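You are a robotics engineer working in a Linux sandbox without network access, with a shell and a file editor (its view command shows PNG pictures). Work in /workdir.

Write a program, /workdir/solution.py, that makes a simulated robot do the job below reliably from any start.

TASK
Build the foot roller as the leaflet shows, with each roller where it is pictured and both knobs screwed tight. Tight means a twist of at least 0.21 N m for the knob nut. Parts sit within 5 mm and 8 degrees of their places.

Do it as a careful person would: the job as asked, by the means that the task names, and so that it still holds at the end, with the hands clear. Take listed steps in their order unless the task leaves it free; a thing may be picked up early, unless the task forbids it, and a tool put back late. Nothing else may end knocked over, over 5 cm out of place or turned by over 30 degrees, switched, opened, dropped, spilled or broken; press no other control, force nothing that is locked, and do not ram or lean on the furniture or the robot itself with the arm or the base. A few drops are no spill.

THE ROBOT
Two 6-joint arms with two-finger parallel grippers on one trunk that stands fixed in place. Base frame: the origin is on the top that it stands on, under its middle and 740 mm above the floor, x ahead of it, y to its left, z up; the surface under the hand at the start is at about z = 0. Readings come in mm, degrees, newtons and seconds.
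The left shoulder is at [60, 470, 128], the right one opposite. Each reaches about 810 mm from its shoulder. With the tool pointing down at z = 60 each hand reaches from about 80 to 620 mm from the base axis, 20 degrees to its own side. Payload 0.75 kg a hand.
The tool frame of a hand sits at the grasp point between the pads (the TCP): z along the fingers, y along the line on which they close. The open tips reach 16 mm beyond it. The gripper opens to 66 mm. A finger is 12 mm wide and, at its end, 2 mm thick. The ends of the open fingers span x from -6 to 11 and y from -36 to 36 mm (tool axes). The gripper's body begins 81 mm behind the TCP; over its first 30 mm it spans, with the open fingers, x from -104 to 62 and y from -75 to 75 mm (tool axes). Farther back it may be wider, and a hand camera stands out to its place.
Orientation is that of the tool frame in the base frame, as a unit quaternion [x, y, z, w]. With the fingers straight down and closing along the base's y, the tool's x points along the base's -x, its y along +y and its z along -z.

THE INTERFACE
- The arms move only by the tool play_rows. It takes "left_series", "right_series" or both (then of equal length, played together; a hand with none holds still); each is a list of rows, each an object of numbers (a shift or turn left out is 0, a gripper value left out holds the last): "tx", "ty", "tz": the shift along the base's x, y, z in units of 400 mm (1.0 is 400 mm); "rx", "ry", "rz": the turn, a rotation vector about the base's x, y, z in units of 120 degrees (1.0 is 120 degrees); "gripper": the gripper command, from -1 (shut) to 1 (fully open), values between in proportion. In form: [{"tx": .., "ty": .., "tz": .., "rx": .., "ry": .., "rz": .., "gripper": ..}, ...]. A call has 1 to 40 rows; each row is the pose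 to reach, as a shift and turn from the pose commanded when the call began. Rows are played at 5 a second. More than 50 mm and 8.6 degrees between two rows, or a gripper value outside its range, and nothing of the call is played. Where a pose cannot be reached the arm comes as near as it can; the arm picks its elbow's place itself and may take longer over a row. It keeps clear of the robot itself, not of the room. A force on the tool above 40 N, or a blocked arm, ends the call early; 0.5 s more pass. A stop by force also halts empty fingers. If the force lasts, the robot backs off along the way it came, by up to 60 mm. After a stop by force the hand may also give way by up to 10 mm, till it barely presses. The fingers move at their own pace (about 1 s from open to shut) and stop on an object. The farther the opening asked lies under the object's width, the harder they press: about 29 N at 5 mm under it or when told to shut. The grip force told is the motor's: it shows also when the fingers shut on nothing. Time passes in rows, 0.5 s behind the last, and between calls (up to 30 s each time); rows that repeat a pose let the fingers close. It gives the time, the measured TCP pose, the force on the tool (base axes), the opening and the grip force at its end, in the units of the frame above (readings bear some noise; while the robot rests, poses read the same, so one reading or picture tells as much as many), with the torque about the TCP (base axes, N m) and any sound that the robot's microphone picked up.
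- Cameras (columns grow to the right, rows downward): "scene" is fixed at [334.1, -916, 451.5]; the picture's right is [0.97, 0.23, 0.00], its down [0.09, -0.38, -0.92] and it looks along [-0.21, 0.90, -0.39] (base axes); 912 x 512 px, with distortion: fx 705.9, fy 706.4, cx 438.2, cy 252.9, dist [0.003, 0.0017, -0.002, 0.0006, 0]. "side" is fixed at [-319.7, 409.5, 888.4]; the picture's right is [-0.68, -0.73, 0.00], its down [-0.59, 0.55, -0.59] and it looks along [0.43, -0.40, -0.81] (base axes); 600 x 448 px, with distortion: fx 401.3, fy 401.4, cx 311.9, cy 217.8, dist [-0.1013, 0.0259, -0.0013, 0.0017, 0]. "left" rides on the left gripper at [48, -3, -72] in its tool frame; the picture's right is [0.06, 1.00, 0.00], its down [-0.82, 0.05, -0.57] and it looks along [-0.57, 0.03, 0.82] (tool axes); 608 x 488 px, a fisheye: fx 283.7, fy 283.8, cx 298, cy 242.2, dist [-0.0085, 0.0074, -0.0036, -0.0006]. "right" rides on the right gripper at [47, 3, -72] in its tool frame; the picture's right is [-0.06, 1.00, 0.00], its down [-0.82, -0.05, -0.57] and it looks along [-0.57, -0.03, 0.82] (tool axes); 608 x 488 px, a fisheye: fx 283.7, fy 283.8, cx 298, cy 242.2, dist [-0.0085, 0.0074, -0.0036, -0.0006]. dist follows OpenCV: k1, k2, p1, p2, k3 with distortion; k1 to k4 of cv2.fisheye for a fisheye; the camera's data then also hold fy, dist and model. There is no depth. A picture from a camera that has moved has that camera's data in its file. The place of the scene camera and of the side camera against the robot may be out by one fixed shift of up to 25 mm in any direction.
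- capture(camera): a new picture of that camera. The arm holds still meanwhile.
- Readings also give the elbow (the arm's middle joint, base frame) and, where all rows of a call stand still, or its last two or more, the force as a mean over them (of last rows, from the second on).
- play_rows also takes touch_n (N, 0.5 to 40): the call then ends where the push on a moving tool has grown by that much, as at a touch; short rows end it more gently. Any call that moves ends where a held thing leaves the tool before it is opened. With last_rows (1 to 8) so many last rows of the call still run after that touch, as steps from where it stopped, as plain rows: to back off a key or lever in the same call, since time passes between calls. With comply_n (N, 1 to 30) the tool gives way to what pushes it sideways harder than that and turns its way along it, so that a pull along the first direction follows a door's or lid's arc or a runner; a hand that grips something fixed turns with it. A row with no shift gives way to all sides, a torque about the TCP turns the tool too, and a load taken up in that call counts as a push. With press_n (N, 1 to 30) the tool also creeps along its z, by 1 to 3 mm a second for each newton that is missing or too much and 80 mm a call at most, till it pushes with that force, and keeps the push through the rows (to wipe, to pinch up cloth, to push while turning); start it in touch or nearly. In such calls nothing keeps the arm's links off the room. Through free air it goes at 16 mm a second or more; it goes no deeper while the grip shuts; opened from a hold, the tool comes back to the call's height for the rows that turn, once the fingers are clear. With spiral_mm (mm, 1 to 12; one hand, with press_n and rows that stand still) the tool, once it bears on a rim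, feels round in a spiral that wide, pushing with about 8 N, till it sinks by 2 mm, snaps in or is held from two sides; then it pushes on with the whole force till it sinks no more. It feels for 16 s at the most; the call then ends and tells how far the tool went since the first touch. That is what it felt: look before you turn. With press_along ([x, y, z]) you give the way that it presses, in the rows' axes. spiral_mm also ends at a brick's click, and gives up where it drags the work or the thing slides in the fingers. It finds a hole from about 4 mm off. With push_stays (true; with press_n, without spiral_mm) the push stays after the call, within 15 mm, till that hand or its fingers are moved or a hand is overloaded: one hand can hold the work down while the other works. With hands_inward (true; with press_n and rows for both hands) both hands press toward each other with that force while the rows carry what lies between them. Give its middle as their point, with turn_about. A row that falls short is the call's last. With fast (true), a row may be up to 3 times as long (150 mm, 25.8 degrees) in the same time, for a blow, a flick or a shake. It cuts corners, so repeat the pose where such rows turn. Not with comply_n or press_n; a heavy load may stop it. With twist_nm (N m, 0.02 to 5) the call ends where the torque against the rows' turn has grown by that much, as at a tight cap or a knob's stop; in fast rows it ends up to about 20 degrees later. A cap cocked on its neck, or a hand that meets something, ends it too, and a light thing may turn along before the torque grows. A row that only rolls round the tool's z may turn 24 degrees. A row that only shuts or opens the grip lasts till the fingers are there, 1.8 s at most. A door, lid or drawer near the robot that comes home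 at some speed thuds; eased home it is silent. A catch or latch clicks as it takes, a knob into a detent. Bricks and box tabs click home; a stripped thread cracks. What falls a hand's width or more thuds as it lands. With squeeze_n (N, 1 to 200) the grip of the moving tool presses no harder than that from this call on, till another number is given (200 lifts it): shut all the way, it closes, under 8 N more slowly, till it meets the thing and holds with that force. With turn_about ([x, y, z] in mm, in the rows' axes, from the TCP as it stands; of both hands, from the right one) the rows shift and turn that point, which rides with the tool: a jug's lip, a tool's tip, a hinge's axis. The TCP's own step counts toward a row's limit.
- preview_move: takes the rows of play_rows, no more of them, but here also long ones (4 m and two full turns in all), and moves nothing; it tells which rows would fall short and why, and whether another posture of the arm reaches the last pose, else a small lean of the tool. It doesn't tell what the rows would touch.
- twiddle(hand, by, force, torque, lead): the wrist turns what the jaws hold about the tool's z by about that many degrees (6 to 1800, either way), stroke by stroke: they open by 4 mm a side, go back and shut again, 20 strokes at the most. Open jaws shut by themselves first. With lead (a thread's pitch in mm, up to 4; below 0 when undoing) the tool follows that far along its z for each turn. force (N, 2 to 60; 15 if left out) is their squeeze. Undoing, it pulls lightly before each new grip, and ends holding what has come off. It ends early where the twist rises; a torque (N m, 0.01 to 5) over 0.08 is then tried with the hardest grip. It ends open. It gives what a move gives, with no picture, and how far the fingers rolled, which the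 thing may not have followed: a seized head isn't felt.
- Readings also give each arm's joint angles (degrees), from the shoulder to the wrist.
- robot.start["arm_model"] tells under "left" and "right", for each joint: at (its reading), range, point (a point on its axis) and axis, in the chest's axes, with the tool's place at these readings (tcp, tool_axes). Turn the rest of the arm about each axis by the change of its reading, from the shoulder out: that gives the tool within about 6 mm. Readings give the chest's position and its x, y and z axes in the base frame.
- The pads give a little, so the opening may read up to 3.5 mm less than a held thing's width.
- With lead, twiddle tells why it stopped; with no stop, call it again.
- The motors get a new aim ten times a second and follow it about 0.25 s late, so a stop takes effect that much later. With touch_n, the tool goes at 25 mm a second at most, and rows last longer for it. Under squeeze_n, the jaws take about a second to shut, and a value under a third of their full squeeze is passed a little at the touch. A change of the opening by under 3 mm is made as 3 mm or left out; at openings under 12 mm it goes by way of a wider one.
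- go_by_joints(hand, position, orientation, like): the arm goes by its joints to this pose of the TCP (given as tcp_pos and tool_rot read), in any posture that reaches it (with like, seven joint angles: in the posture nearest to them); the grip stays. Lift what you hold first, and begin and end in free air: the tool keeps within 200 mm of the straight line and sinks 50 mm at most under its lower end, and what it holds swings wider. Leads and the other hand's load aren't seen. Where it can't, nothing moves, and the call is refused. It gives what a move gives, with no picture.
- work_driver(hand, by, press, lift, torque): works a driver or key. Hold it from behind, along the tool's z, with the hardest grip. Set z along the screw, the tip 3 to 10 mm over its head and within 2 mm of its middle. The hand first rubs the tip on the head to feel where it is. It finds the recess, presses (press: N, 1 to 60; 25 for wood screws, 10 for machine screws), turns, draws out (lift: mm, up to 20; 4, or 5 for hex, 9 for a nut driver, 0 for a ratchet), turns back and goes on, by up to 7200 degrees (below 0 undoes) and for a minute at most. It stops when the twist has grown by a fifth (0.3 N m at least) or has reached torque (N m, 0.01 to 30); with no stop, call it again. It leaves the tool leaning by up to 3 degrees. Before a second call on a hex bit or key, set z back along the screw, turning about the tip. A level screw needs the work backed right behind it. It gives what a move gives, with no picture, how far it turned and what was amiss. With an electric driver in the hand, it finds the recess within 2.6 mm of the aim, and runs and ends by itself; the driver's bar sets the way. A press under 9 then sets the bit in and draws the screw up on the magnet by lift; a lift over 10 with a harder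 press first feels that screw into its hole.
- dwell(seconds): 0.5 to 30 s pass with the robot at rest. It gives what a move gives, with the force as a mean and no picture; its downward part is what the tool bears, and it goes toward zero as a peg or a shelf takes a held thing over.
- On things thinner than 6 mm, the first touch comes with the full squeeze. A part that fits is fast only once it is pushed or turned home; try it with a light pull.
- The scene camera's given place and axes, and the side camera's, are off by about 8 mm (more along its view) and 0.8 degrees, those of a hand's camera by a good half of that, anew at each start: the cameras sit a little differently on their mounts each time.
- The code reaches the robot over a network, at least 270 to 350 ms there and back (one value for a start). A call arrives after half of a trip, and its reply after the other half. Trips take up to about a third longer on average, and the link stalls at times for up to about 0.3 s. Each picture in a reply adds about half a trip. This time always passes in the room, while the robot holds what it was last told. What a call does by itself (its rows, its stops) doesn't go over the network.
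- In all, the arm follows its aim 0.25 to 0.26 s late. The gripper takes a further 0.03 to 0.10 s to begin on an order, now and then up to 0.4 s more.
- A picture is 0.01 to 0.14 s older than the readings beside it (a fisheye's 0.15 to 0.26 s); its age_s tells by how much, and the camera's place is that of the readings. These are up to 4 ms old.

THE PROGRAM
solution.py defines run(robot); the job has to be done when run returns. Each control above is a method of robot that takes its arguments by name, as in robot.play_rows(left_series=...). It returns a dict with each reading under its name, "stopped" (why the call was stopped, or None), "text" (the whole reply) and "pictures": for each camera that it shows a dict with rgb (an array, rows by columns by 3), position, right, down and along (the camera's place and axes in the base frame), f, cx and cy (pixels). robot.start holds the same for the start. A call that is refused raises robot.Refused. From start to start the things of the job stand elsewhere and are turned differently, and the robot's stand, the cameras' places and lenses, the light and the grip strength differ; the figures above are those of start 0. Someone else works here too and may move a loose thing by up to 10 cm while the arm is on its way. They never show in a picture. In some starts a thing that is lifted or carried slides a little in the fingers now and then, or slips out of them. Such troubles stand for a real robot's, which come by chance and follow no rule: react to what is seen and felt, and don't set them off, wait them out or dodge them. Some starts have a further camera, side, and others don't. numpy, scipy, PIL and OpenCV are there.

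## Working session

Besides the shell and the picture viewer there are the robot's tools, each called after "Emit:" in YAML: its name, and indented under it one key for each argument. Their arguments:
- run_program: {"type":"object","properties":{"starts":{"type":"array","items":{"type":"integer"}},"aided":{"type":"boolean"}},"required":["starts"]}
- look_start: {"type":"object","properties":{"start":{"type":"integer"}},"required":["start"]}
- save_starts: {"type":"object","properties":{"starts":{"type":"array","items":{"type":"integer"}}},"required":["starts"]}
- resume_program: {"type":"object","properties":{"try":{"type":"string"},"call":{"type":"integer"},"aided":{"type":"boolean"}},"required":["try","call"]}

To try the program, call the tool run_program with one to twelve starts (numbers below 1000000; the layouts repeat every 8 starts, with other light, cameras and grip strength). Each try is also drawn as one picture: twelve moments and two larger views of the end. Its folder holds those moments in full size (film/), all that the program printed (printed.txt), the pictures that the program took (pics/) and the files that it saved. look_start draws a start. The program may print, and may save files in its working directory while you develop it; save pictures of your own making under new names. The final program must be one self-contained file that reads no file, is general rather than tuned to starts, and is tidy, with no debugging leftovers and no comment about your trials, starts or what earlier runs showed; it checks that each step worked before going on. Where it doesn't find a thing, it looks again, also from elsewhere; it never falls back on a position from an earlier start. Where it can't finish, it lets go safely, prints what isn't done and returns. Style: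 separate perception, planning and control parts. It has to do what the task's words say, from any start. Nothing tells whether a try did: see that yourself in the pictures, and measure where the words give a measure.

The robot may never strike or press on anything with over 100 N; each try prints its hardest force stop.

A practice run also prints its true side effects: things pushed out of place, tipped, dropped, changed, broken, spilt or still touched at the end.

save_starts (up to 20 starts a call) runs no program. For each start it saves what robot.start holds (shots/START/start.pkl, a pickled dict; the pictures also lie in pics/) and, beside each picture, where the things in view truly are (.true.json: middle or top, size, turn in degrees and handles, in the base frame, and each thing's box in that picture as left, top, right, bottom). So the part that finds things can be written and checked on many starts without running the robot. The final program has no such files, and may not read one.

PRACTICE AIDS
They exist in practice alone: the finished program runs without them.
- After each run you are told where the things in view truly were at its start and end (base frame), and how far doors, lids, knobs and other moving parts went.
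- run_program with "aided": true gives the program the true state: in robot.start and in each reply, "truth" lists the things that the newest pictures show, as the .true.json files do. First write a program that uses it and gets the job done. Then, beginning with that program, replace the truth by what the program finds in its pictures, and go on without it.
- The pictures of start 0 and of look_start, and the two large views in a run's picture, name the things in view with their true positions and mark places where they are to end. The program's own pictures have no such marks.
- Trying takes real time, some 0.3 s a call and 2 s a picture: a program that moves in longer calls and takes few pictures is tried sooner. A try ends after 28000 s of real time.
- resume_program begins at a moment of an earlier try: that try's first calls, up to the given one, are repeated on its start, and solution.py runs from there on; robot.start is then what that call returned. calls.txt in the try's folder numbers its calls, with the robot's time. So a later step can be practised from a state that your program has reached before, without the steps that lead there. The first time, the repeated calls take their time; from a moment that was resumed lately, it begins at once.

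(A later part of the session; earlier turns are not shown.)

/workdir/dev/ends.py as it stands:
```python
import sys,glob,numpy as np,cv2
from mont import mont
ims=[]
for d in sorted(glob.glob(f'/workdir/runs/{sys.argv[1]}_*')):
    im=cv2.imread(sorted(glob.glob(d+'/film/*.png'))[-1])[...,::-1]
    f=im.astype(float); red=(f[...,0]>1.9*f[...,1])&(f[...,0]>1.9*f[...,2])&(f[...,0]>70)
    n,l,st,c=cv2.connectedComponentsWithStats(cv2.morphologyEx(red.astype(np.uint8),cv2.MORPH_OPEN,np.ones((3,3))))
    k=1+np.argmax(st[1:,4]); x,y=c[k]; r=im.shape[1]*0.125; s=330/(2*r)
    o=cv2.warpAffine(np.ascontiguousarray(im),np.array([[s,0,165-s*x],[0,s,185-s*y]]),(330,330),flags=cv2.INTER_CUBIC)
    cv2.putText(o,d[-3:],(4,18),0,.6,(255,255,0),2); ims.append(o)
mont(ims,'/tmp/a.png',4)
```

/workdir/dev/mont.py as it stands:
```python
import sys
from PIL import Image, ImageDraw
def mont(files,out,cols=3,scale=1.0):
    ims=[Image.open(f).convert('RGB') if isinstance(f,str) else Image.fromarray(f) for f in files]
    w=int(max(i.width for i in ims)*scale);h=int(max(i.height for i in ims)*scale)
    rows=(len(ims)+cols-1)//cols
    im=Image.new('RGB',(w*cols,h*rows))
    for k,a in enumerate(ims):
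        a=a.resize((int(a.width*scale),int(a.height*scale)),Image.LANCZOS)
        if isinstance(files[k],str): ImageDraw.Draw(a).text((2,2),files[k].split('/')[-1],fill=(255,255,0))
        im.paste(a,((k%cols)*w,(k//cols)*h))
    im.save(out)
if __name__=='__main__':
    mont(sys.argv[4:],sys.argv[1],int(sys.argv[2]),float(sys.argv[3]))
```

```bash
cd /workdir/dev; python3 ends.py 033; ls ../runs/ | tail -5; ls ../runs/033* | head -30; cat wrap.py; cat resume.py
```

```text
033_start5187
033_start73188
033_start73189
033_start73190
033_start73191
../runs/033_start5180:
calls.txt
film
film.png
pics
printed.txt
solution.py

../runs/033_start5181:
calls.txt
film
film.png
pics
printed.txt
solution.py

../runs/033_start5182:
calls.txt
film
film.png
pics
printed.txt
solution.py

../runs/033_start5183:
calls.txt
film
film.png
pics
printed.txt
import pickle,time,functools,traceback
np.set_printoptions(precision=1,suppress=True,linewidth=200,floatmode='fixed')
OUT=open('out.txt','w'); G={'n':0,'t':0,'truth':None,'B':None}; FITS=[]; STATES={}; MOVES=[]
def say(*a): print(f"#{G['n']} {G['t']:.0f}s",*a,file=OUT,flush=True)
class Proxy:
    def __init__(s,r): s.r=r; s.start=r.start; s.Refused=r.Refused
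    def __getattr__(s,k):
        f=getattr(s.r,k)
        def g(**a):
            G['B'] and hasattr(G['B'],'places') and _state(G['B']); G['n']+=1; x=f(**a); G['t']=x.get('time_s',G['t']); G['truth']=x.get('truth') or G['truth']
            extra=[l for l in x['text'].split('\n') if l and not l.startswith(('time_s','left_','right_','chest','left joints','right joints'))]
            if k!='capture' and (extra or x.get('stopped')): say('   ',k,'|'.join(extra)[:400])
            return x
        return g
def vec(p): return np.r_[p[:3,3],heading(p[:3,0]),angle_between(p[:3,2],UP)]
def terr(t):
    c=[x for x in G['truth'] or [] if x['name'].endswith(t.kind.name)]
    if not c: return ''
    x=min(c,key=lambda x:norm(x['centre']-t.middle)); return f"err{t.middle-x['centre']} ttilt {x['tilt']} tyaw {x['yaw']:.0f}"
def hook(cls,name,after=None,before=None):
    f=getattr(cls,name)
    @functools.wraps(f)
    def g(s,*a,**k):
        b=before(s,*a,**k) if before else None
        r=f(s,*a,**k)
        if after: after(s,r,b,*a,**k)
        return r
    setattr(cls,name,g)
_fit=fit
def fit(*a,**k):
    r=_fit(*a,**k); G['fit']=r; G.setdefault('fits',[]).append(r); return r
def dump(sc): return [(t.kind.name,t.pose,t.carrier.kind.name if isinstance(t.carrier,Thing) else None) for t in sc.things]
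def rec(tag):
    def before(s,t,vs,*a,**k): G['fits']=[]; return t.pose,dump(s)
    def after(s,r,b,t,vs,*a,**k):
        vs=vs if isinstance(vs,list) else [vs]; f=next((x for x in G['fits'] if np.allclose(x.pose,t.pose)),max(G['fits'],key=lambda x:x.support,default=Fit(t.pose)))
        FITS.append(dict(tag=tag,n=G['n'],kind=t.kind.name,before=b[0],scene=b[1],pose=t.pose,views=[(getattr(v,'n',None),v.hand,v.opening) for v in vs],ok=r,support=f.support,truth=G['truth']))
        say('  ',tag,t.kind.name,'ok' if r else 'FAIL',f'{f.support:.2f}/{f.count}',vec(t.pose),'d',difference(b[0],f.pose)[:3],terr(t))
    return dict(before=before,after=after)
for n in('track','track_seated','track_held','relocate'): hook(Scene,n,**rec(n))
hook(Scene,'review',before=lambda s,v:list(s.things),after=lambda s,r,b,v:[say('  LOSE',t.kind.name,vec(t.pose)) for t in b if t not in s.things])
hook(Scene,'take_stock',before=lambda s,*a,**k:len(s.things),after=lambda s,r,b,*a,**k:say('  STOCK',[(t.kind.name,vec(t.pose),terr(t)) for t in s.things[b:]] if b else len(s.things),'missing',[k.name for k in +s.missing]))
def _look(s,v,b): v.n=G['n']; G.setdefault('views',{})[v.n]=(v.hand,v.opening)
hook(Arm,'look',after=_look)
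def _settle(s,r,b,goal,point=(0,0,0),**k):
    if G['n']>b or not r: say('   settle',r,G['n']-b,apply(goal,point)-apply(s.pose,point),difference(s.pose,goal)[3:],'F',s.force)
hook(Arm,'settle',before=lambda s,*a,**k:G['n'],after=_settle)
def _move(s,r,b,goal,*a,**k):
    if k.get('touching') or s.pushing: say('   move miss',difference(goal,s.pose),'F',s.force,'foot',s.load.foot if s.load else '', 'PUSH' if s.pushing and not k.get('touching') else '')
hook(Arm,'move',after=_move)
hook(Arm,'play',before=lambda s,*a,**k:(s.q.copy(),s.aim.copy()),after=lambda s,r,b,aims,*a,**k:MOVES.append((G['n'],s.hand,b[0],b[1],np.array(aims),s.q.copy(),s.force,s.load.kind.name if s.load else None,s.opening,G['t'])))
hook(Arm,'set_opening',after=lambda s,r,b,o,**k:o==0 and not G.get('turning') and say('   grip',s.opening,s.reply[s.hand+'_finger_force']))
hook(Arm,'roll',after=lambda s,r,b,a,st,**k:st<20 and say(f'   roll q6 {s.q[5]:.1f} aim {s.aim[5]:.1f} twist {s.twist:.2f} open {s.opening} F',s.force,s.pose[:3,3]))
hook(Builder,'turn_home',before=lambda s,*a:G.__setitem__('turning',1),after=lambda s,*a:(G.__setitem__('turning',0),say(f' TIGHT {s.arm.twist:.2f}')))
hook(Hands,'close_on',before=lambda s,g,*a,**k:say(' close_on',g.thing.kind.name,g.hand,vec(g.pose),f'cost {g.cost:.1f}'))
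hook(Hands,'put_down',before=lambda s,g:say(' PUT_DOWN'))
hook(Hands,'search',before=lambda s,g:say(' SEARCH',g))
hook(Builder,'line_up',before=lambda s,p,sp,n:say(' line_up',sp,n))
hook(Builder,'complete',before=lambda s,p:say('FILL',p.name))
hook(Builder,'straighten',before=lambda s,a,g:say(' STRAIGHTEN',vec(a.pose)))
hook(Builder,'highest_hole',after=lambda s,r,b,h:say('   highest hole',round(r,1)))
def _state(s):
    STATES[G['n']]=dict(things=dump(s.scene),done=[p.done for p in s.places],hand=s.arm.hand,arms={a.hand:dict(aim=a.aim.copy(),grip=a.grip,first_grip=a.first_grip,squeezing=a.squeezing,steadying=a.steadying) for a in (s.arm,s.other)},load=[a.hand for a in (s.arm,s.other) if a.load],extra=dict(laid_out=s.scene.laid_out,mishaps=list(s.scene.mishaps)))
_ti=Trouble.__init__
def _t(s,*a): say('TROUBLE',*a); _ti(s,*a)
Trouble.__init__=_t
hook(Builder,'__init__',before=lambda s,r:G.__setitem__('B',s))
_run=run
def run(robot):
    try: _run(Proxy(robot)); say('END',sum(p.done for p in G['B'].places),'cpu',round(time.process_time()))
    except SystemExit: pass
    except BaseException: say('CRASH',traceback.format_exc()); raise
    finally:
        K={k.hand:k for k in G['B'].kinematics}; _state(G['B'])
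        pickle.dump(dict(err={h:K[h].errors for h in HANDS},mount={h:K[h].mount for h in HANDS},bias={h:K[h].camera_bias for h in HANDS},cast={h:K[h].camera_cast for h in HANDS},sh={h:K[h].shoulder for h in HANDS},fits=FITS,states=STATES,moves=MOVES,views=G.get('views')),open('cal.pkl','wb'))
hook(Arm,'wiggle',after=lambda s,r,b,goal,*a:say('   wiggle miss',difference(goal,s.pose),'F',s.force,'foot',s.load.foot))
"""python3 resume.py RUN CALL [extra.py ...] : builds a solution.py that goes on from that state"""
import sys,pickle,base64,build
run,call=sys.argv[1],int(sys.argv[2])
c=pickle.load(open(f'/workdir/runs/{run}/cal.pkl','rb'))
blob=base64.b64encode(pickle.dumps(dict({k:c[k] for k in('err','mount','bias','sh')},cast=c.get('cast'),state=c['states'][call],n=call))).decode()
s=build.source('wrap.py')+f"\nRES=pickle.loads(__import__('base64').b64decode('{blob}'))\n"+'''
KINDS={k.name:k for k in (*KIT,LEAFLET,GRIPPER)}
def make_kinematics(start,h):
    k=Kinematics(h,RES['sh'][h]); k.mount=RES['mount'][h]; k.camera_bias=RES['bias'][h]; k.set_errors(RES['err'][h]); k.camera_cast=RES['cast'][h] if RES['cast'] else np.zeros(3); return k
def _restore(s):
    st=RES['state']; D=[d for d in st['things'] if d[0]!='gripper']; T=[Thing(KINDS[k],p) for k,p,_ in D]
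    if s.arm.hand!=st['hand']: s.arm,s.other=s.other,s.arm
    for a in (s.arm,s.other): vars(a).update(st['arms'][a.hand])
    s.scene.things=T+[s.other.body]; vars(s.scene).update(st['extra'])
    for t,(_,_,c) in zip(T,D):
        t.carrier=next((x for x in T if x.kind.name==c),None)
        if c=='gripper':
            a=next((a for a in (s.arm,s.other) if a.hand in st['load']),None)
            if a: a.load,t.carrier=t,a.body
            else: s.scene.things.remove(t)
    for p,d in zip(s.places,st['done']):
        p.done=d
        p.part=next((t for t in T if t.kind is p.kind and t.carrier is s.scene.frame and norm(t.foot-p.pose(s.scene.frame,p.foot[2])[:3,3])<12),None)
Builder.survey=_restore
_c=Builder.complete
Builder.complete=lambda s,p:None if p.done else _c(s,p)
_P=Proxy.__init__
def _p(s,r):
    _P(s,r); G['n']=RES['n']; s.start=s.dwell(seconds=0.5)
Proxy.__init__=_p
'''+''.join('\n'+open(f).read() for f in sys.argv[3:])
compile(s,'s','exec'); open('/workdir/solution.py','w').write(s)Traceback (most recent call last):
  File "/workdir/dev/ends.py", line 8, in <module>
    k=1+np.argmax(st[1:,4]); x,y=c[k]; r=im.shape[1]*0.125; s=330/(2*r)
        ~~~~~~~~~^^^^^^^^^^
    return _wrapfunc(a, 'argmax', axis=axis, out=out, **kwds)
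    return bound(*args, **kwds)
ValueError: attempt to get argmax of an empty sequence
```

```bash
cd /workdir; cat src/f_find.py src/i_choose.py
```

```text
# ======================================================================================
# Perception: finding things on the table
# ======================================================================================

CELL = 3.0
WELL_SEEN = 0.47


def best_views(views, point, count):
    """The nearest views that have this point in free sight."""
    views = [v for v in views if sample(v.free, v.project(point)[None])[0]]
    return sorted(views, key=lambda v: norm(v.eye - point))[:count]


def resting(kind, axis=0, angle=0.0):
    """Pose of a thing that lies on the table, turned so, with its middle over the origin."""
    if kind is LEAFLET:
        return raised(turn(0, LEAFLET_SLOPE), 6)
    pose = turn(axis, angle) @ shift(0, 0, -kind.height / 2)
    return raised(pose, -Thing(kind, pose).heights.min())


def colour_share(thing, views, others):
    """How much of a thing's main piece has its colour in the pictures; nan if it is out of sight."""
    piece = thing.kind.pieces[0]
    middle = piece.points.mean(0)
    points = apply(thing.pose, middle + (piece.points - middle) * 0.7)
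    others = [other for other in others if other is not thing]
    shares = []
    for view in views:
        pixels = view.project(points)
        seen = sample(view.free, pixels) > 0
        if others:
            seen &= ~Solids(others).hide(points, view.eye, -1.0).any(0)
        colours = likeness(sample(view.rgb, pixels))
        shares.extend((1 - colours["table"] if piece.colour == "steel" else colours[piece.colour])[seen])
    return np.mean(shares) if len(shares) > len(points) / 4 else np.nan


def label_lead(board, views):
    """How much greener a board is where its label should be than on its other side."""
    sides = []
    for side in (-1, 1):
        points = apply(board.pose, [(x, 24 * side, 10) for x in (0, -12, -6, 12, -45, -35, 35, 45)])
        facing = [v for v in views if side * unit(v.eye - points[0]) @ board.pose[:3, 1] > 0.2]
        drops = []
        for view in best_views(facing, points[0], 5):
            red, green, _ = np.log(sample(view.rgb, view.project(points)).T + 8.0)
            drops.append(np.median((red - green)[4:]) - np.median((red - green)[:4]))
        sides.append(np.clip(np.median(drops) / 0.2, 0, 1) if drops else 0.5)
    return sides[0] - sides[1]


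class Overhead:
    """The table, or a board on it that serves as a shelf, pieced together from several views."""

    def __init__(self, views, shelf=None):
        self.views, self.levels = views, {}
        self.shelf, self.floor = shelf, shelf.foot[2] + shelf.kind.pieces[0].high if shelf else 0.0
        self.grid = np.stack(np.meshgrid(np.arange(-260, 560, CELL), np.arange(-620, 620, CELL),
                                         indexing="ij"), axis=-1).astype(np.float32)

    def colours(self, z):
        """Likeness maps of the median colour on a level plane near height z."""
        z = min((4, 22, 46), key=lambda level: abs(level - z))
        if z not in self.levels:
            points = np.dstack([self.grid, np.full(self.grid.shape[:2], self.floor + z)])
            stack = np.full((len(self.views),) + points.shape, 255, np.uint8)
            count = np.zeros(points.shape[:2], int)
            for layer, view in zip(stack, self.views):
                pixels = view.project(points)
                seen = (sample(view.free, pixels) > 0) & (norm(points - view.eye, axis=2) < 1.8 * view.eye[2])
                layer[seen] = sample(view.rgb, pixels)[seen]
                count += seen
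            median = np.take_along_axis(np.sort(stack, axis=0), count[None, ..., None] // 2, axis=0)[0]
            self.levels[z] = {name: share * (count > 0) for name, share in likeness(median).items()}
        return self.levels[z]

    def guesses(self, kind, rest, count, taken, around=None):
        """Poses at which a patch of the kind's colour has the shape of its main piece."""
        piece = kind.pieces[0]
        corners = apply(rest, piece.points)
        level = 7.5 if kind is LEAFLET else corners[:, 2].mean()
        share = self.colours(1.7 * level)[piece.colour].astype(np.float32)
        size = int(norm(corners[:, :2], axis=1).max() / CELL) + 5
        patch = np.dstack([*np.mgrid[-size:size + 1, -size:size + 1] * CELL, np.full((2 * size + 1,) * 2, level)])
        is_round = piece.core == (0, 0) and abs(rest[2, 2]) > 0.9
        yaws = [0.0] if is_round else np.linspace(0, 180, 6 + size // 2, endpoint=False)
        scores = []
        for yaw in yaws:
            solid = Solids([Thing(Kind("", (piece,)), turn(2, yaw) @ rest)])
            distance = solid.distance(patch.reshape(-1, 3)).reshape(patch.shape[:2])
            inside, ring = distance < 1.5, (distance > 5) & (distance < 11)
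            scores.append(cv2.filter2D(share, -1, inside / inside.sum() - ring / ring.sum()))
        best = np.max(scores, axis=0)
        peaks = np.argwhere((best == ndimage.maximum_filter(best, 9)) & (best > 0.12))
        poses = []
        for i, j in sorted(peaks, key=lambda peak: -best[tuple(peak)]):
            spot = np.r_[self.grid[i, j], self.floor + level]
            if len(poses) == count:
                break
            if not (around and norm(spot[:2] - around[0][:2]) > around[1]
                    or self.shelf and Solids([self.shelf]).distance(spot[None])[0] > level + 1
                    or taken and Solids(taken).distance(np.array([spot, (*spot[:2], self.floor + 6)])).min() < 4):
                poses.append(standing(*spot[:2], yaws[np.argmax([s[i, j] for s in scores])], self.floor))
        flips = (0,) if is_round or kind in (*ROUND, RACK) else range(0, 360, 45 if kind is NUT else 180)
        return [pose @ turn(2, flip) @ rest for pose in poses for flip in flips]

    def find(self, kinds, known, fallen=False):
        """Things of these kinds that are not known yet, the best borne out first."""
        found = []
        for kind, wanted in kinds.items():
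            for tumble in ((0, 0),) * (kind is not AXLE) + kind.tumbles * fallen:
                for pose in self.guesses(kind, resting(kind, *tumble), wanted + 3, known):
                    thing = Thing(kind, pose)
                    found.append((self.confirm(thing, known), thing))
        chosen = []
        for support, thing in sorted(found, key=lambda pair: -pair[0]):
            if (support > WELL_SEEN and sum(t.kind is thing.kind for t in chosen) < kinds[thing.kind]
                    and not (chosen and Solids(chosen).distance(thing.core[None])[0] < 8)):
                chosen.append(thing)
        return chosen

    def confirm(self, thing, known):
        """Fit a guessed thing to the views that show it best; gives the support."""
        views = best_views(self.views, thing.core, 7)
        for share in (1.0, 0.4):
            result = fit_loose(thing, views, known, 4 * share, 1.2 * share, 6 * share)
            thing.pose = result.pose
        if result.count < 30 or not colour_share(thing, views, known) > 0.35:
            return 0.0
        return result.support + (0.1 * label_lead(thing, self.views) if thing.kind in (FRAME, CHEEK) else 0)


# ======================================================================================
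# Planning: how to take a part and how to bring it to its place
# ======================================================================================


@dataclass(frozen=True)
class Handling:
    """How a kind of part is held and brought in.  Heights are those of its foot over the frame's."""

    hold: float      # height of the TCP over the part's foot
    leans: tuple     # how far the fingers may lean against the part's axis, the best first
    opening: float
    mouth: float     # height at which the part meets what it goes into or onto
    hover: tuple     # where the camera sees past it: ahead, aside and above the mouth


ROLLER_LEANS = (12, 0, 22, 32, -15)
HANDLING = {AXLE: Handling(112, (15, 5, 25, 35, -8), 34, BOARD_TOP, (0, 0, 45)),
            RIBBED: Handling(21, ROLLER_LEANS, 54, AXLE_TOP, (26, 0, 42)),
            KNOBBED: Handling(21, ROLLER_LEANS, 54, AXLE_TOP, (26, 0, 42)),
            LONG: Handling(44, ROLLER_LEANS, 54, AXLE_TOP, (26, 0, 42)),
            CHEEK: Handling(20, (0, 10, 20, 30), FULL_OPENING, STUD_TOP, (30, 100, 35)),
            NUT: Handling(21, (8, 0, 16, 24, -10, 33, -22), 46, STUD_TOP, (22, 0, 18))}
YAWS = np.arange(0.0, 360.0, 15.0)
GRIP_SPINS = {CHEEK: (0.0,), NUT: np.arange(0.0, 360.0, 60.0)}
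STROKE = 120.0


@dataclass
class Place:
    """Where a part is to be set, in the frame's axes, and the part once it has been seen there."""

    name: str
    kind: Kind
    foot: tuple
    part: Thing = None
    misses: int = 0
    done: bool = False

    def pose(self, frame, height, spin=0.0):
        return frame.pose @ standing(*self.foot[:2], spin, height)


def leaflet_places():
    """All places, in the leaflet's order."""
    sides = ("left", "middle", "right")
    places = [Place(f"{side} axle", AXLE, (*at, SOCKET_FLOOR)) for side, at in zip(sides, SOCKETS)][::-1]
    heights = [BOARD_TOP] * 3
    for number, step in enumerate(ROLLER_STEPS, 3):
        for axle, kind in step:
            places.append(Place(f"{kind.name} of step {number}", kind, (*SOCKETS[axle], heights[axle])))
            heights[axle] += kind.height
    places.append(Place(CHEEK.name, CHEEK, (0, 0, SHOULDER)))
    return places + [Place(f"{side} knob nut", NUT, (*at, THREAD_START)) for side, at in zip(sides[::2], STUDS)]


@dataclass
class Choice:
    """A pose of the tool for doing something, and how awkward it is."""

    cost: float = np.inf
    pose: np.ndarray = None


@dataclass
class Grasp(Choice):
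    hand: str = None
    thing: Thing = None
    grip: np.ndarray = None   # the thing's pose in the tool's axes
    opening: float = 0.0
    entry: np.ndarray = None  # shift with which the hand comes down and goes up


@dataclass
class Delivery(Choice):
    spin: float = 0.0
    height: float = 0.0       # at which the part is let go


def cheapest(choices):
    return min(choices, key=lambda choice: choice.cost, default=Choice())


def strain(room, poses):
    """How awkward these tool poses are; infinite if one is out of reach or lacks room."""
    postures = [room.joints(pose) for pose in poses]
    if any(q is None for q in postures) or np.abs(np.diff(postures, axis=0)).max(initial=0) > 90:
        return np.inf
    gap, span = min(room.gap(q) for q in postures), max(room.span(q) for q in postures)
    if gap < 1.5:
        return np.inf
    return (max(11 - gap, 0) / 3) ** 2 + (max(span - 530, 0) / 35) ** 2 + (np.mean(postures, 0)[5] / 110) ** 2


def distrust(scene, pose):
    """The added cost of a tool pose like one that has failed before."""
    return 5.0 * sum(norm(difference(pose, mishap)) < 28 for mishap in scene.mishaps)


def upright_grips(kind):
    """Ways to hold an upright part: the cost, and its pose in the tool's axes."""
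    handling = HANDLING[kind]
    sides = {CHEEK: ((0, 0), (0, 180)), NUT: ((0, 30), (1, 15), (1, 45), (2.5, 0))}.get(kind, ((0, 0),))
    for (cost, spin), lean in itertools.product(sides, handling.leans):
        yield cost + ((lean - handling.leans[0]) / 12) ** 2, inv(pointing_down((0, 0, handling.hold), spin, lean))


def lean_of(grip):
    """How far the fingers lean against the held part's axis."""
    return heading(-grip[(2, 0), 2])


def badly_held(kind, grip, first_grip):
    """Whether a nut has swung since it was taken, or a cheek is held off its middle or so as to hide the frame."""
    if kind is NUT:
        return abs(lean_of(grip) - lean_of(first_grip)) > 8
    return kind is CHEEK and (abs(inv(grip)[0, 3]) > 12 or not -18 < lean_of(grip) < 35)


def choose_grasp(kinematics, scene, thing, grip, pose=None):
    """The best way to come by this grip: at the given pose, else from any side of an upright thing."""
    poses = [thing.pose @ turn(2, spin) @ inv(grip) for spin in GRIP_SPINS.get(thing.kind, YAWS)]
    wide, outward = HANDLING[thing.kind].opening, (thing.middle - kinematics.shoulder) * (1, 1, 0)
    choices = []
    for opening, setback in itertools.product((wide, wide - 7), (0, 10, 20) if norm(outward) < 160 else (0,)):
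        room, entry = Room(kinematics, scene.beside(thing), opening), shift(*setback * unit(outward))
        for tool in poses if pose is None else [pose]:
            lift = np.clip(225 - tool[2, 3], 40, 90)
            cost = strain(room, [entry @ raised(tool, lift * share) for share in (0, 0.22, 0.55, 1)])
            cost += (wide - opening) / 4 + (setback / 6) ** 2 + distrust(scene, tool)
            choices.append(Grasp(cost, tool, kinematics.hand, thing, grip, opening, entry))
        if cheapest(choices).cost < 2:
            break
    return cheapest(choices)


def hover_pose(room, tool, kind):
    """From the tool's pose at the mouth, the pose from which the camera sees the place."""
    ahead, aside, above = HANDLING[kind].hover
    across = unit(tool[:3, 1] * (1, 1, 0))
    poses = [shift(*(ahead * np.cross(across, UP) + side * aside * across + above * UP)) @ tool
             for side in ((-1, 1) if aside else (0,))]
    return min(poses, key=lambda pose: strain(room, [pose])) if aside else poses[0]


def choose_delivery(kinematics, scene, place, grip, load=None):
    """The best turn of a held part about its place's axis, and how far down the hand can take it."""
    room = Room(kinematics, scene.beside(load), place.kind.width + 9)
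    mouth, seat = HANDLING[place.kind].mouth, place.foot[2]
    entrance = place.pose(scene.frame, mouth + 8)[None, :3, 3]
    choices = []
    for spin in (0.0,) if place.kind is CHEEK else YAWS:
        tool = place.pose(scene.frame, mouth, spin) @ inv(grip)
        lowest = mouth - 24 if place.kind in ROLLERS else seat
        hover = hover_pose(room, tool, place.kind)
        cost = strain(room, [raised(tool, lowest - mouth), tool, hover]) + distrust(scene, tool)
        cost += sum(2 * room.solids.hide(entrance, (pose @ kinematics.true_mount)[:3, 3], 6).any()
                    for pose in (tool, hover))
        while cost < np.inf and lowest > seat + 2 and room.gap_at(raised(tool, lowest - 8 - mouth)) > 8:
            lowest = max(lowest - 8, seat + 2)
        choices.append(Delivery(cost + (lowest - seat) / 25, tool, spin, lowest))
    return cheapest(choices)


def choose_fetch(arms, scene, place):
    """The best hand, part and grasp for filling a place."""
    best = Choice()
    for (cost, grip), kinematics in itertools.product(upright_grips(place.kind), arms):
        parts = [thing for thing in scene.unused(place.kind)
                 if thing.upright and norm(thing.foot - kinematics.shoulder) < 720]
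        if cost > best.cost or not parts:
            continue
        cost += choose_delivery(kinematics, scene, place, grip).cost
        for thing in parts:
            if cost < best.cost - 0.2:
                grasp = choose_grasp(kinematics, scene, thing, grip)
                best = cheapest([best, replace(grasp, cost=cost + grasp.cost)])
    return best


def choose_regrip(arms, scene, thing):
    """The best hand and grasp for taking hold of an upright part where it sits."""
    ways = [(cost, choose_grasp(kinematics, scene, thing, grip))
            for (cost, grip), kinematics in itertools.product(upright_grips(thing.kind), arms)]
    return cheapest(replace(grasp, cost=cost + grasp.cost) for cost, grasp in ways)


def choose_tightening(arms, scene, place):
    """A grasp on the cheek's far end, and one for the other hand from which it can turn the nut."""
    cheek, nut, end = scene.all_of(CHEEK)[0], place.part, -np.sign(place.foot[0])
    nut_grip = inv(pointing_down((0, 0, HANDLING[NUT].hold), 30))
    pairs = []
    for helper, worker in itertools.permutations(arms):
        for along, lean in itertools.product((80, 95), (35, 45, 25)):
            steady = choose_grasp(helper, scene, cheek, inv(pointing_down((end * along, 0, 16), 90 + 90 * end, lean)))
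            room = Room(worker, [*scene.beside(nut), Thing(GRIPPER, steady.pose)], HANDLING[NUT].opening)
            for spin in GRIP_SPINS[NUT] if steady.cost < np.inf else ():
                tool = nut.pose @ turn(2, spin) @ inv(nut_grip)
                sweep = [raised(tool, 5) @ turn(2, angle) for angle in np.linspace(0, STROKE + 10, 6)]
                cost = strain(room, [raised(tool, 36)] + sweep) + distrust(scene, tool)
                cost += steady.cost + ((lean - 38) / 10) ** 2 + (along - 80) / 15
                pairs.append((steady, Grasp(cost, tool, worker.hand, nut, nut_grip, HANDLING[NUT].opening, np.eye(4))))
    return min(pairs, key=lambda pair: pair[1].cost, default=(Choice(), Choice()))


# ======================================================================================
# Planning: standing a fallen part up, or passing one on by way of the table
# ======================================================================================


def set_down_pose(kind, grip):
    """The tool's pose that has a held part on the table: upright if the grip allows, else on its side."""
    lean = lean_of(grip)
    tool = pointing_down((0, 0, 0), 0, lean if abs(lean) < 58 else lean - 90 * np.sign(lean))
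    if abs(lean) < 58:
        tool = moved(tool, np.r_[0, 0, 0, swing((tool @ grip)[:3, 2], UP)])
    part = Thing(kind, tool @ grip)
    return shift(*-part.core[:2], -part.heights.min()) @ tool


def tip_excess(tool):
    """How far the tool has to go back along its z for the fingertips to clear the table."""
    return (2.5 - apply(tool, [(-6, 0, 16), (6, 0, 16)])[:, 2].min()) / -tool[2, 2]


def righting_grasps(thing):
    """Ways to take a fallen part: the cost, the tool's pose and the grip.  Leaning fingers can tip it up."""
    if thing.kind is CHEEK:
        return
    stances, floor = [thing.pose], max(thing.heights.min(), 0)
    if thing.kind in ROUND:
        stances.append(thing.pose @ shift(0, 0, thing.kind.height) @ turn(0, 180))
    for stance in stances:
        tilt = angle_between(stance[:3, 2], UP)
        yaws = [heading(stance[:3, 2])] if tilt < 160 else heading(stance[:3, 1]) + GRIP_SPINS[NUT]
        half, level = min(tilt, 90) / 2, max(90 - tilt, 0)
        ways = [(0, 0, -half), (1, 0, 7 - half)] + [(25, 0, level), (25, 180, -level)] * bool(tilt < 160)
        offsets = (0, 22, -22) if thing.kind is AXLE else (0,)
        for yaw, (cost, about, lean), offset in itertools.product(yaws, ways, offsets):
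            tool = pointing_down(thing.core + offset * stance[:3, 2], yaw + about, lean)
            back = max(tip_excess(raised(tool, -floor)),
                       tip_excess(set_down_pose(thing.kind, inv(tool) @ stance)) + 1, 4)
            tool = tool @ shift(0, 0, -back)
            yield cost + abs(offset) / 5, tool, inv(tool) @ stance


def free_spots(kinematics, scene, load, goal):
    """Spots on the table within reach, with their costs: the best have room and are near the goal."""
    x, y, _ = kinematics.shoulder
    table = cv2.convexHull(np.float32([*scene.laid_out, (x, y), (x, -y), (0, 0)]))
    spots = np.array([(*spot, 10) for spot in itertools.product(range(-200, 500, 25), range(-475, 500, 25))
                      if cv2.pointPolygonTest(table, spot, True) > 10 and 180 < norm(np.subtract(spot, (x, y))) < 620])
    tall = Room(kinematics, [thing for thing in scene.things if thing.kind in (*STANDS, LEAFLET)], 0).solids
    costs = (norm(spots[:, :2] - goal[:2], axis=1) / 60 + (np.maximum(115 - tall.distance(spots), 0) / 16) ** 2
             + (np.maximum(65 - Solids(scene.beside(load)).distance(spots), 0) / 12) ** 2)
    return [(costs[k], spots[k, :2]) for k in np.argsort(costs)[:16]]


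def choose_put_down(kinematics, scene, load, grip, goal):
    """Where and how turned to set a held part on the table, so that it can be taken again."""
    others, pose = scene.beside(load), set_down_pose(load.kind, grip)
    room = Room(kinematics, others, HANDLING[load.kind].opening, load.kind, grip)
    empty = Room(kinematics, others, HANDLING[load.kind].opening)
    choices = []
    for (cost, spot), yaw in itertools.product(free_spots(kinematics, scene, load, goal), YAWS[::2]):
        tool = standing(*spot, yaw) @ pose
        cost += strain(room, [raised(tool, 5), raised(tool, 50)]) + distrust(scene, tool)
        part = Thing(load.kind, tool @ grip)
        if cost < np.inf and not part.upright:
            cost += min((extra + strain(empty, [raised(again, 5), raised(again, 90)])
                         for extra, again, _ in righting_grasps(part)), default=0)
        choices.append(Choice(cost, tool))
    return cheapest(choices)


def hemmed_in(arms, scene, places):
    """The nuts that stand too near the frame to be taken once it is built up."""
    later = Scene()
    later.things = [thing for thing in scene.things if thing.kind in (*STANDS, LEAFLET, NUT)]
    later.things += [Thing(p.kind, p.pose(scene.frame, p.foot[2])) for p in places if p.kind is not NUT]
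    return [nut for nut in scene.unused(NUT) if nut.upright and not any(
        cost < 4.5 and cost + choose_grasp(kinematics, later, nut, grip).cost < 4.5
        for (cost, grip), kinematics in itertools.product(upright_grips(NUT), arms))]


def choose_relay(arms, scene, parts, goal):
    """The best grasp on one of these parts for setting it down anew, handier for its goal."""
    choices = []
    for thing, kinematics in itertools.product(parts, arms):
        ways = [(cost, None, grip) for cost, grip in upright_grips(thing.kind)]
        for cost, tool, grip in ways if thing.upright else righting_grasps(thing):
            grasp = choose_grasp(kinematics, scene, thing, grip, tool)
            if grasp.cost < np.inf:
                choices.append((replace(grasp, cost=cost + grasp.cost), kinematics))
    return next((grasp for grasp, kinematics in sorted(choices, key=lambda pair: pair[0].cost)[:8]
                 if choose_put_down(kinematics, scene, grasp.thing, grasp.grip, goal).cost < np.inf), Choice())


# ======================================================================================
# Planning: where to look from
# ======================================================================================

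# Views of the table: distance and bearing from the shoulder, height, and the tool's yaw, lean and roll.
SURVEY = ((260, 10, 270, 40, -5, 0), (320, 35, 255, -50, 0, 10), (330, 55, 255, 100, 0, 0),
          (420, 58, 260, 60, 10, 0), (480, 72, 255, 10, 25, 0), (400, 80, 255, -50, 0, -5),
          (380, 66, 260, -110, 0, 0), (300, 92, 270, -45, 5, -10), (190, 100, 255, 30, -5, 10),
          (200, 62, 280, 0, -15, -8), (260, 70, 255, 0, 30, 0), (330, 62, 320, 0, 10, 0))
AT_REST = (260, 10, 275, 0, 0, 0)


def survey_pose(kinematics, distance, bearing, z, yaw, lean, roll):
    inward = -np.sign(kinematics.shoulder[1])
    spot = kinematics.shoulder[:2] + distance * turn(2, inward * bearing)[:2, 0]
    return pointing_down((*spot, z), inward * (bearing + yaw), lean, inward * roll)


def side_views(room, frame, place):
    """Tool poses from which the camera sees a place from either side of the frame."""
    for side in (90, -90):
        poses = [(place.pose(frame, 230, side + aside) @ pointing_down((-110, 0, 0), 0), aside)
                 for aside in range(-60, 61, 20)]
        best = cheapest(Choice(strain(room, [pose]) + (aside / 40) ** 2, pose) for pose, aside in poses)
        if best.cost < np.inf:
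            yield best.pose
```

```bash
cd /workdir/runs/033_start5186; head -c 1500 calls.txt; echo; wc -l calls.txt; ls pics | wc -l; ls pics | head; cat printed.txt; cat ../../dev/ends.py; ls film; cat ../../dev/recon.py
```

```text
1 1.8 s play_rows
2 6.4 s play_rows
3 8.1 s play_rows
4 10.6 s play_rows
5 13.8 s play_rows
6 14.2 s capture
7 18.9 s play_rows
8 19.2 s capture
9 28.3 s play_rows
10 29.6 s play_rows
11 29.9 s capture
12 33.2 s play_rows
13 33.6 s capture
14 37.0 s play_rows
15 37.4 s capture
16 41.6 s play_rows
17 42.1 s capture
18 47.1 s play_rows
19 47.5 s capture
20 53.4 s play_rows
21 53.7 s capture
22 59.2 s play_rows
23 59.6 s capture
24 64.5 s play_rows
25 64.8 s capture
26 68.7 s play_rows
27 69.0 s capture
28 71.7 s play_rows
29 72.1 s capture
30 76.1 s play_rows
31 80.4 s play_rows
32 80.8 s capture
33 85.5 s play_rows
34 85.8 s capture
35 94.8 s play_rows
36 96.1 s play_rows
37 96.5 s capture
38 99.8 s play_rows
39 100.1 s capture
40 103.6 s play_rows
41 103.9 s capture
42 108.2 s play_rows
43 108.6 s capture
44 113.6 s play_rows
45 114.0 s capture
46 119.9 s play_rows
47 120.2 s capture
48 125.9 s play_rows
49 126.3 s capture
50 131.1 s play_rows
51 131.5 s capture
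52 135.1 s play_rows
53 135.5 s capture
54 138.2 s play_rows
55 138.5 s capture
56 142.7 s play_rows
57 156.2 s play_rows
58 157.7 s play_rows
59 164.8 s play_rows
60 165.2 s capture
61 168.5 s play_rows
62 168.8 s capture
63 170.4 s play_rows
64 172.9 s play_rows
65 174.2 s play_rows
66 175.9 s play_rows
67 178.7 s play_rows
68 182.2 s play_rows
69 182.5 s capture
70 187.8 s play_rows
71 188.2 s capture
72 191.2 s play_rows
73 194.5 s play_rows
74 195.8 s play_rows
75 197.3 s play_rows
76 199.6 s play_rows
77 201.2 s
690 calls.txt
372
000_left.json
000_left.png
000_right.json
000_right.png
000_scene.json
000_scene.png
000_side.json
000_side.png
008_left.json
008_left.png
right knob nut: no knob nut can be fetched
right knob nut: no knob nut can be fetched
right knob nut: no knob nut can be fetched
right knob nut: no knob nut can be fetched
right knob nut: no knob nut can be fetched
right knob nut: no knob nut can be fetched
right knob nut: no knob nut can be fetched
right knob nut: no knob nut can be fetched
Not done: right knob nut
import sys,glob,numpy as np,cv2
from mont import mont
ims=[]
for d in sorted(glob.glob(f'/workdir/runs/{sys.argv[1]}_*')):
    im=cv2.imread(sorted(glob.glob(d+'/film/*.png'))[-1])[...,::-1]
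    f=im.astype(float); red=(f[...,0]>1.9*f[...,1])&(f[...,0]>1.9*f[...,2])&(f[...,0]>70)
    n,l,st,c=cv2.connectedComponentsWithStats(cv2.morphologyEx(red.astype(np.uint8),cv2.MORPH_OPEN,np.ones((3,3))))
    k=1+np.argmax(st[1:,4]); x,y=c[k]; r=im.shape[1]*0.125; s=330/(2*r)
    o=cv2.warpAffine(np.ascontiguousarray(im),np.array([[s,0,165-s*x],[0,s,185-s*y]]),(330,330),flags=cv2.INTER_CUBIC)
    cv2.putText(o,d[-3:],(4,18),0,.6,(255,255,0),2); ims.append(o)
mont(ims,'/tmp/a.png',4)
00_0s.png
01_53s.png
02_95s.png
03_165s.png
04_236s.png
05_377s.png
06_522s.png
07_759s.png
08_897s.png
09_1106s.png
10_1294s.png
11_1534s.png
from S import *
def recon(d,st):
    d='/workdir/runs/'+d; start=pickle.load(open(f'/workdir/shots/{st}/start.pkl','rb')); K={h:make_kinematics(start,h) for h in HANDS}
    fs=sorted([f for f in glob.glob(d+'/pics/*.png') if '/000_' not in f],key=lambda f:int(os.path.basename(f).split('_')[0]))
    for h in HANDS:
        K[h].mount=inv(stated_tool(start,h))@stated_camera(start['pictures'][h]); K[h].set_errors(K[h].errors)
        K[h].camera_cast=colour_cast([load_pic(f) for f in fs[:24] if h in f])
    V=[load_view(f,K) for f in fs[:24]]; C=Calibration(K)
    for v in V: C.add(v)
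    print('solved',C.solve())
    return K,V,{int(os.path.basename(f).split('_')[0]):f for f in fs}
if __name__=='__main__':
    print([Run('032_start%d'%s).c['bias'] for s in (170,171,178)])
    K,V,F=recon('033_start5186',5186); sc=Scene(); sc.take_stock(V)
    for t in sc.things: print(t.kind.name,vec(t.pose))
    pickle.dump((K,F,[(t.kind.name,t.pose,t.carrier.kind.name if t.carrier else None) for t in sc.things]),open('/tmp/r5186.pkl','wb')) if 0 else None
    ims=[]
    for n in (672,674,676,678,682,684,686,688,690,693):
        v=load_view(F[n],K); im=v.rgb.copy(); cv2.circle(im,v.project((271,-52,13)).round().astype(int),25,(255,0,0)); cv2.putText(im,str(n),(10,30),0,1,(255,255,0),2); ims.append(cv2.resize(im,(380,305),interpolation=cv2.INTER_AREA))
    mont(ims,'/tmp/a.png',5)
```

```bash
cd /workdir/runs; for d in 029_* 030_* 032_*; do grep -H -A1 "LOSE" $d/out.txt | cut -c1-230; done | head -80; echo; for d in 029_* 030_* 032_*; do grep -H "STOCK" $d/out.txt | grep -v "missing \[\]" | cut -c1-200; done | head -40
```

```text
030_start157/out.txt:#499 1053s   LOSE knob nut [282.6 -59.8   1.7  -5.5   0.0]
030_start157/out.txt-#499 1053s TROUBLE the knob nut is not where it was
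032_start177/out.txt:#331 742s   LOSE knob nut [ 224.1 -199.2    0.0   30.0    0.0]
032_start177/out.txt-#331 742s    track long roller ok 0.89/78 [ 171.8 -345.1   -0.4   45.0    0.0] d [-0.2 -0.4 -0.2] 

030_start159/out.txt:#490 1041s   STOCK [] missing ['knob nut']
030_start166/out.txt:#804 1632s   STOCK [] missing ['knob nut']
030_start166/out.txt:#820 1686s   STOCK [] missing ['knob nut']
030_start166/out.txt:#847 1776s   STOCK [] missing ['knob nut']
030_start166/out.txt:#859 1824s   STOCK [] missing ['knob nut']
030_start166/out.txt:#874 1867s   STOCK [] missing ['knob nut']
030_start166/out.txt:#900 1946s   STOCK [] missing ['knob nut']
030_start166/out.txt:#912 1995s   STOCK [] missing ['knob nut']
030_start166/out.txt:#927 2040s   STOCK [] missing ['knob nut']
030_start166/out.txt:#954 2126s   STOCK [] missing ['knob nut']
030_start166/out.txt:#966 2175s   STOCK [] missing ['knob nut']
030_start166/out.txt:#981 2219s   STOCK [] missing ['knob nut']
030_start166/out.txt:#1008 2302s   STOCK [] missing ['knob nut']
030_start166/out.txt:#1020 2350s   STOCK [] missing ['knob nut']
030_start166/out.txt:#1035 2395s   STOCK [] missing ['knob nut']
030_start166/out.txt:#1062 2480s   STOCK [] missing ['knob nut']
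030_start166/out.txt:#1074 2527s   STOCK [] missing ['knob nut']
030_start166/out.txt:#1089 2571s   STOCK [] missing ['knob nut']
030_start166/out.txt:#1116 2657s   STOCK [] missing ['knob nut']
032_start170/out.txt:#630 1323s   STOCK [] missing ['knob nut']
032_start177/out.txt:#331 742s   STOCK [] missing ['knob nut']
032_start177/out.txt:#357 796s   STOCK [] missing ['knob nut']
032_start177/out.txt:#388 855s   STOCK [] missing ['knob nut']
032_start177/out.txt:#415 917s   STOCK [] missing ['knob nut']
032_start177/out.txt:#451 1011s   STOCK [] missing ['knob nut']
032_start177/out.txt:#479 1080s   STOCK [] missing ['knob nut']
032_start177/out.txt:#504 1140s   STOCK [] missing ['knob nut']
032_start177/out.txt:#515 1161s   STOCK [] missing ['knob nut']grep: 029_start144/out.txt: No such file or directory
grep: 029_start145/out.txt: No such file or directory
grep: 029_start146/out.txt: No such file or directory
grep: 029_start147/out.txt: No such file or directory
grep: 029_start148/out.txt: No such file or directory
grep: 029_start149/out.txt: No such file or directory
grep: 029_start150/out.txt: No such file or directory
grep: 029_start151/out.txt: No such file or directory
grep: 029_start152/out.txt: No such file or directory
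grep: 029_start153/out.txt: No such file or directory
grep: 029_start154/out.txt: No such file or directory
grep: 029_start155/out.txt: No such file or directory
grep: 029_start144/out.txt: No such file or directory
grep: 029_start145/out.txt: No such file or directory
grep: 029_start146/out.txt: No such file or directory
grep: 029_start147/out.txt: No such file or directory
grep: 029_start148/out.txt: No such file or directory
grep: 029_start149/out.txt: No such file or directory
grep: 029_start150/out.txt: No such file or directory
grep: 029_start151/out.txt: No such file or directory
grep: 029_start152/out.txt: No such file or directory
grep: 029_start153/out.txt: No such file or directory
grep: 029_start154/out.txt: No such file or directory
grep: 029_start155/out.txt: No such file or directory
```

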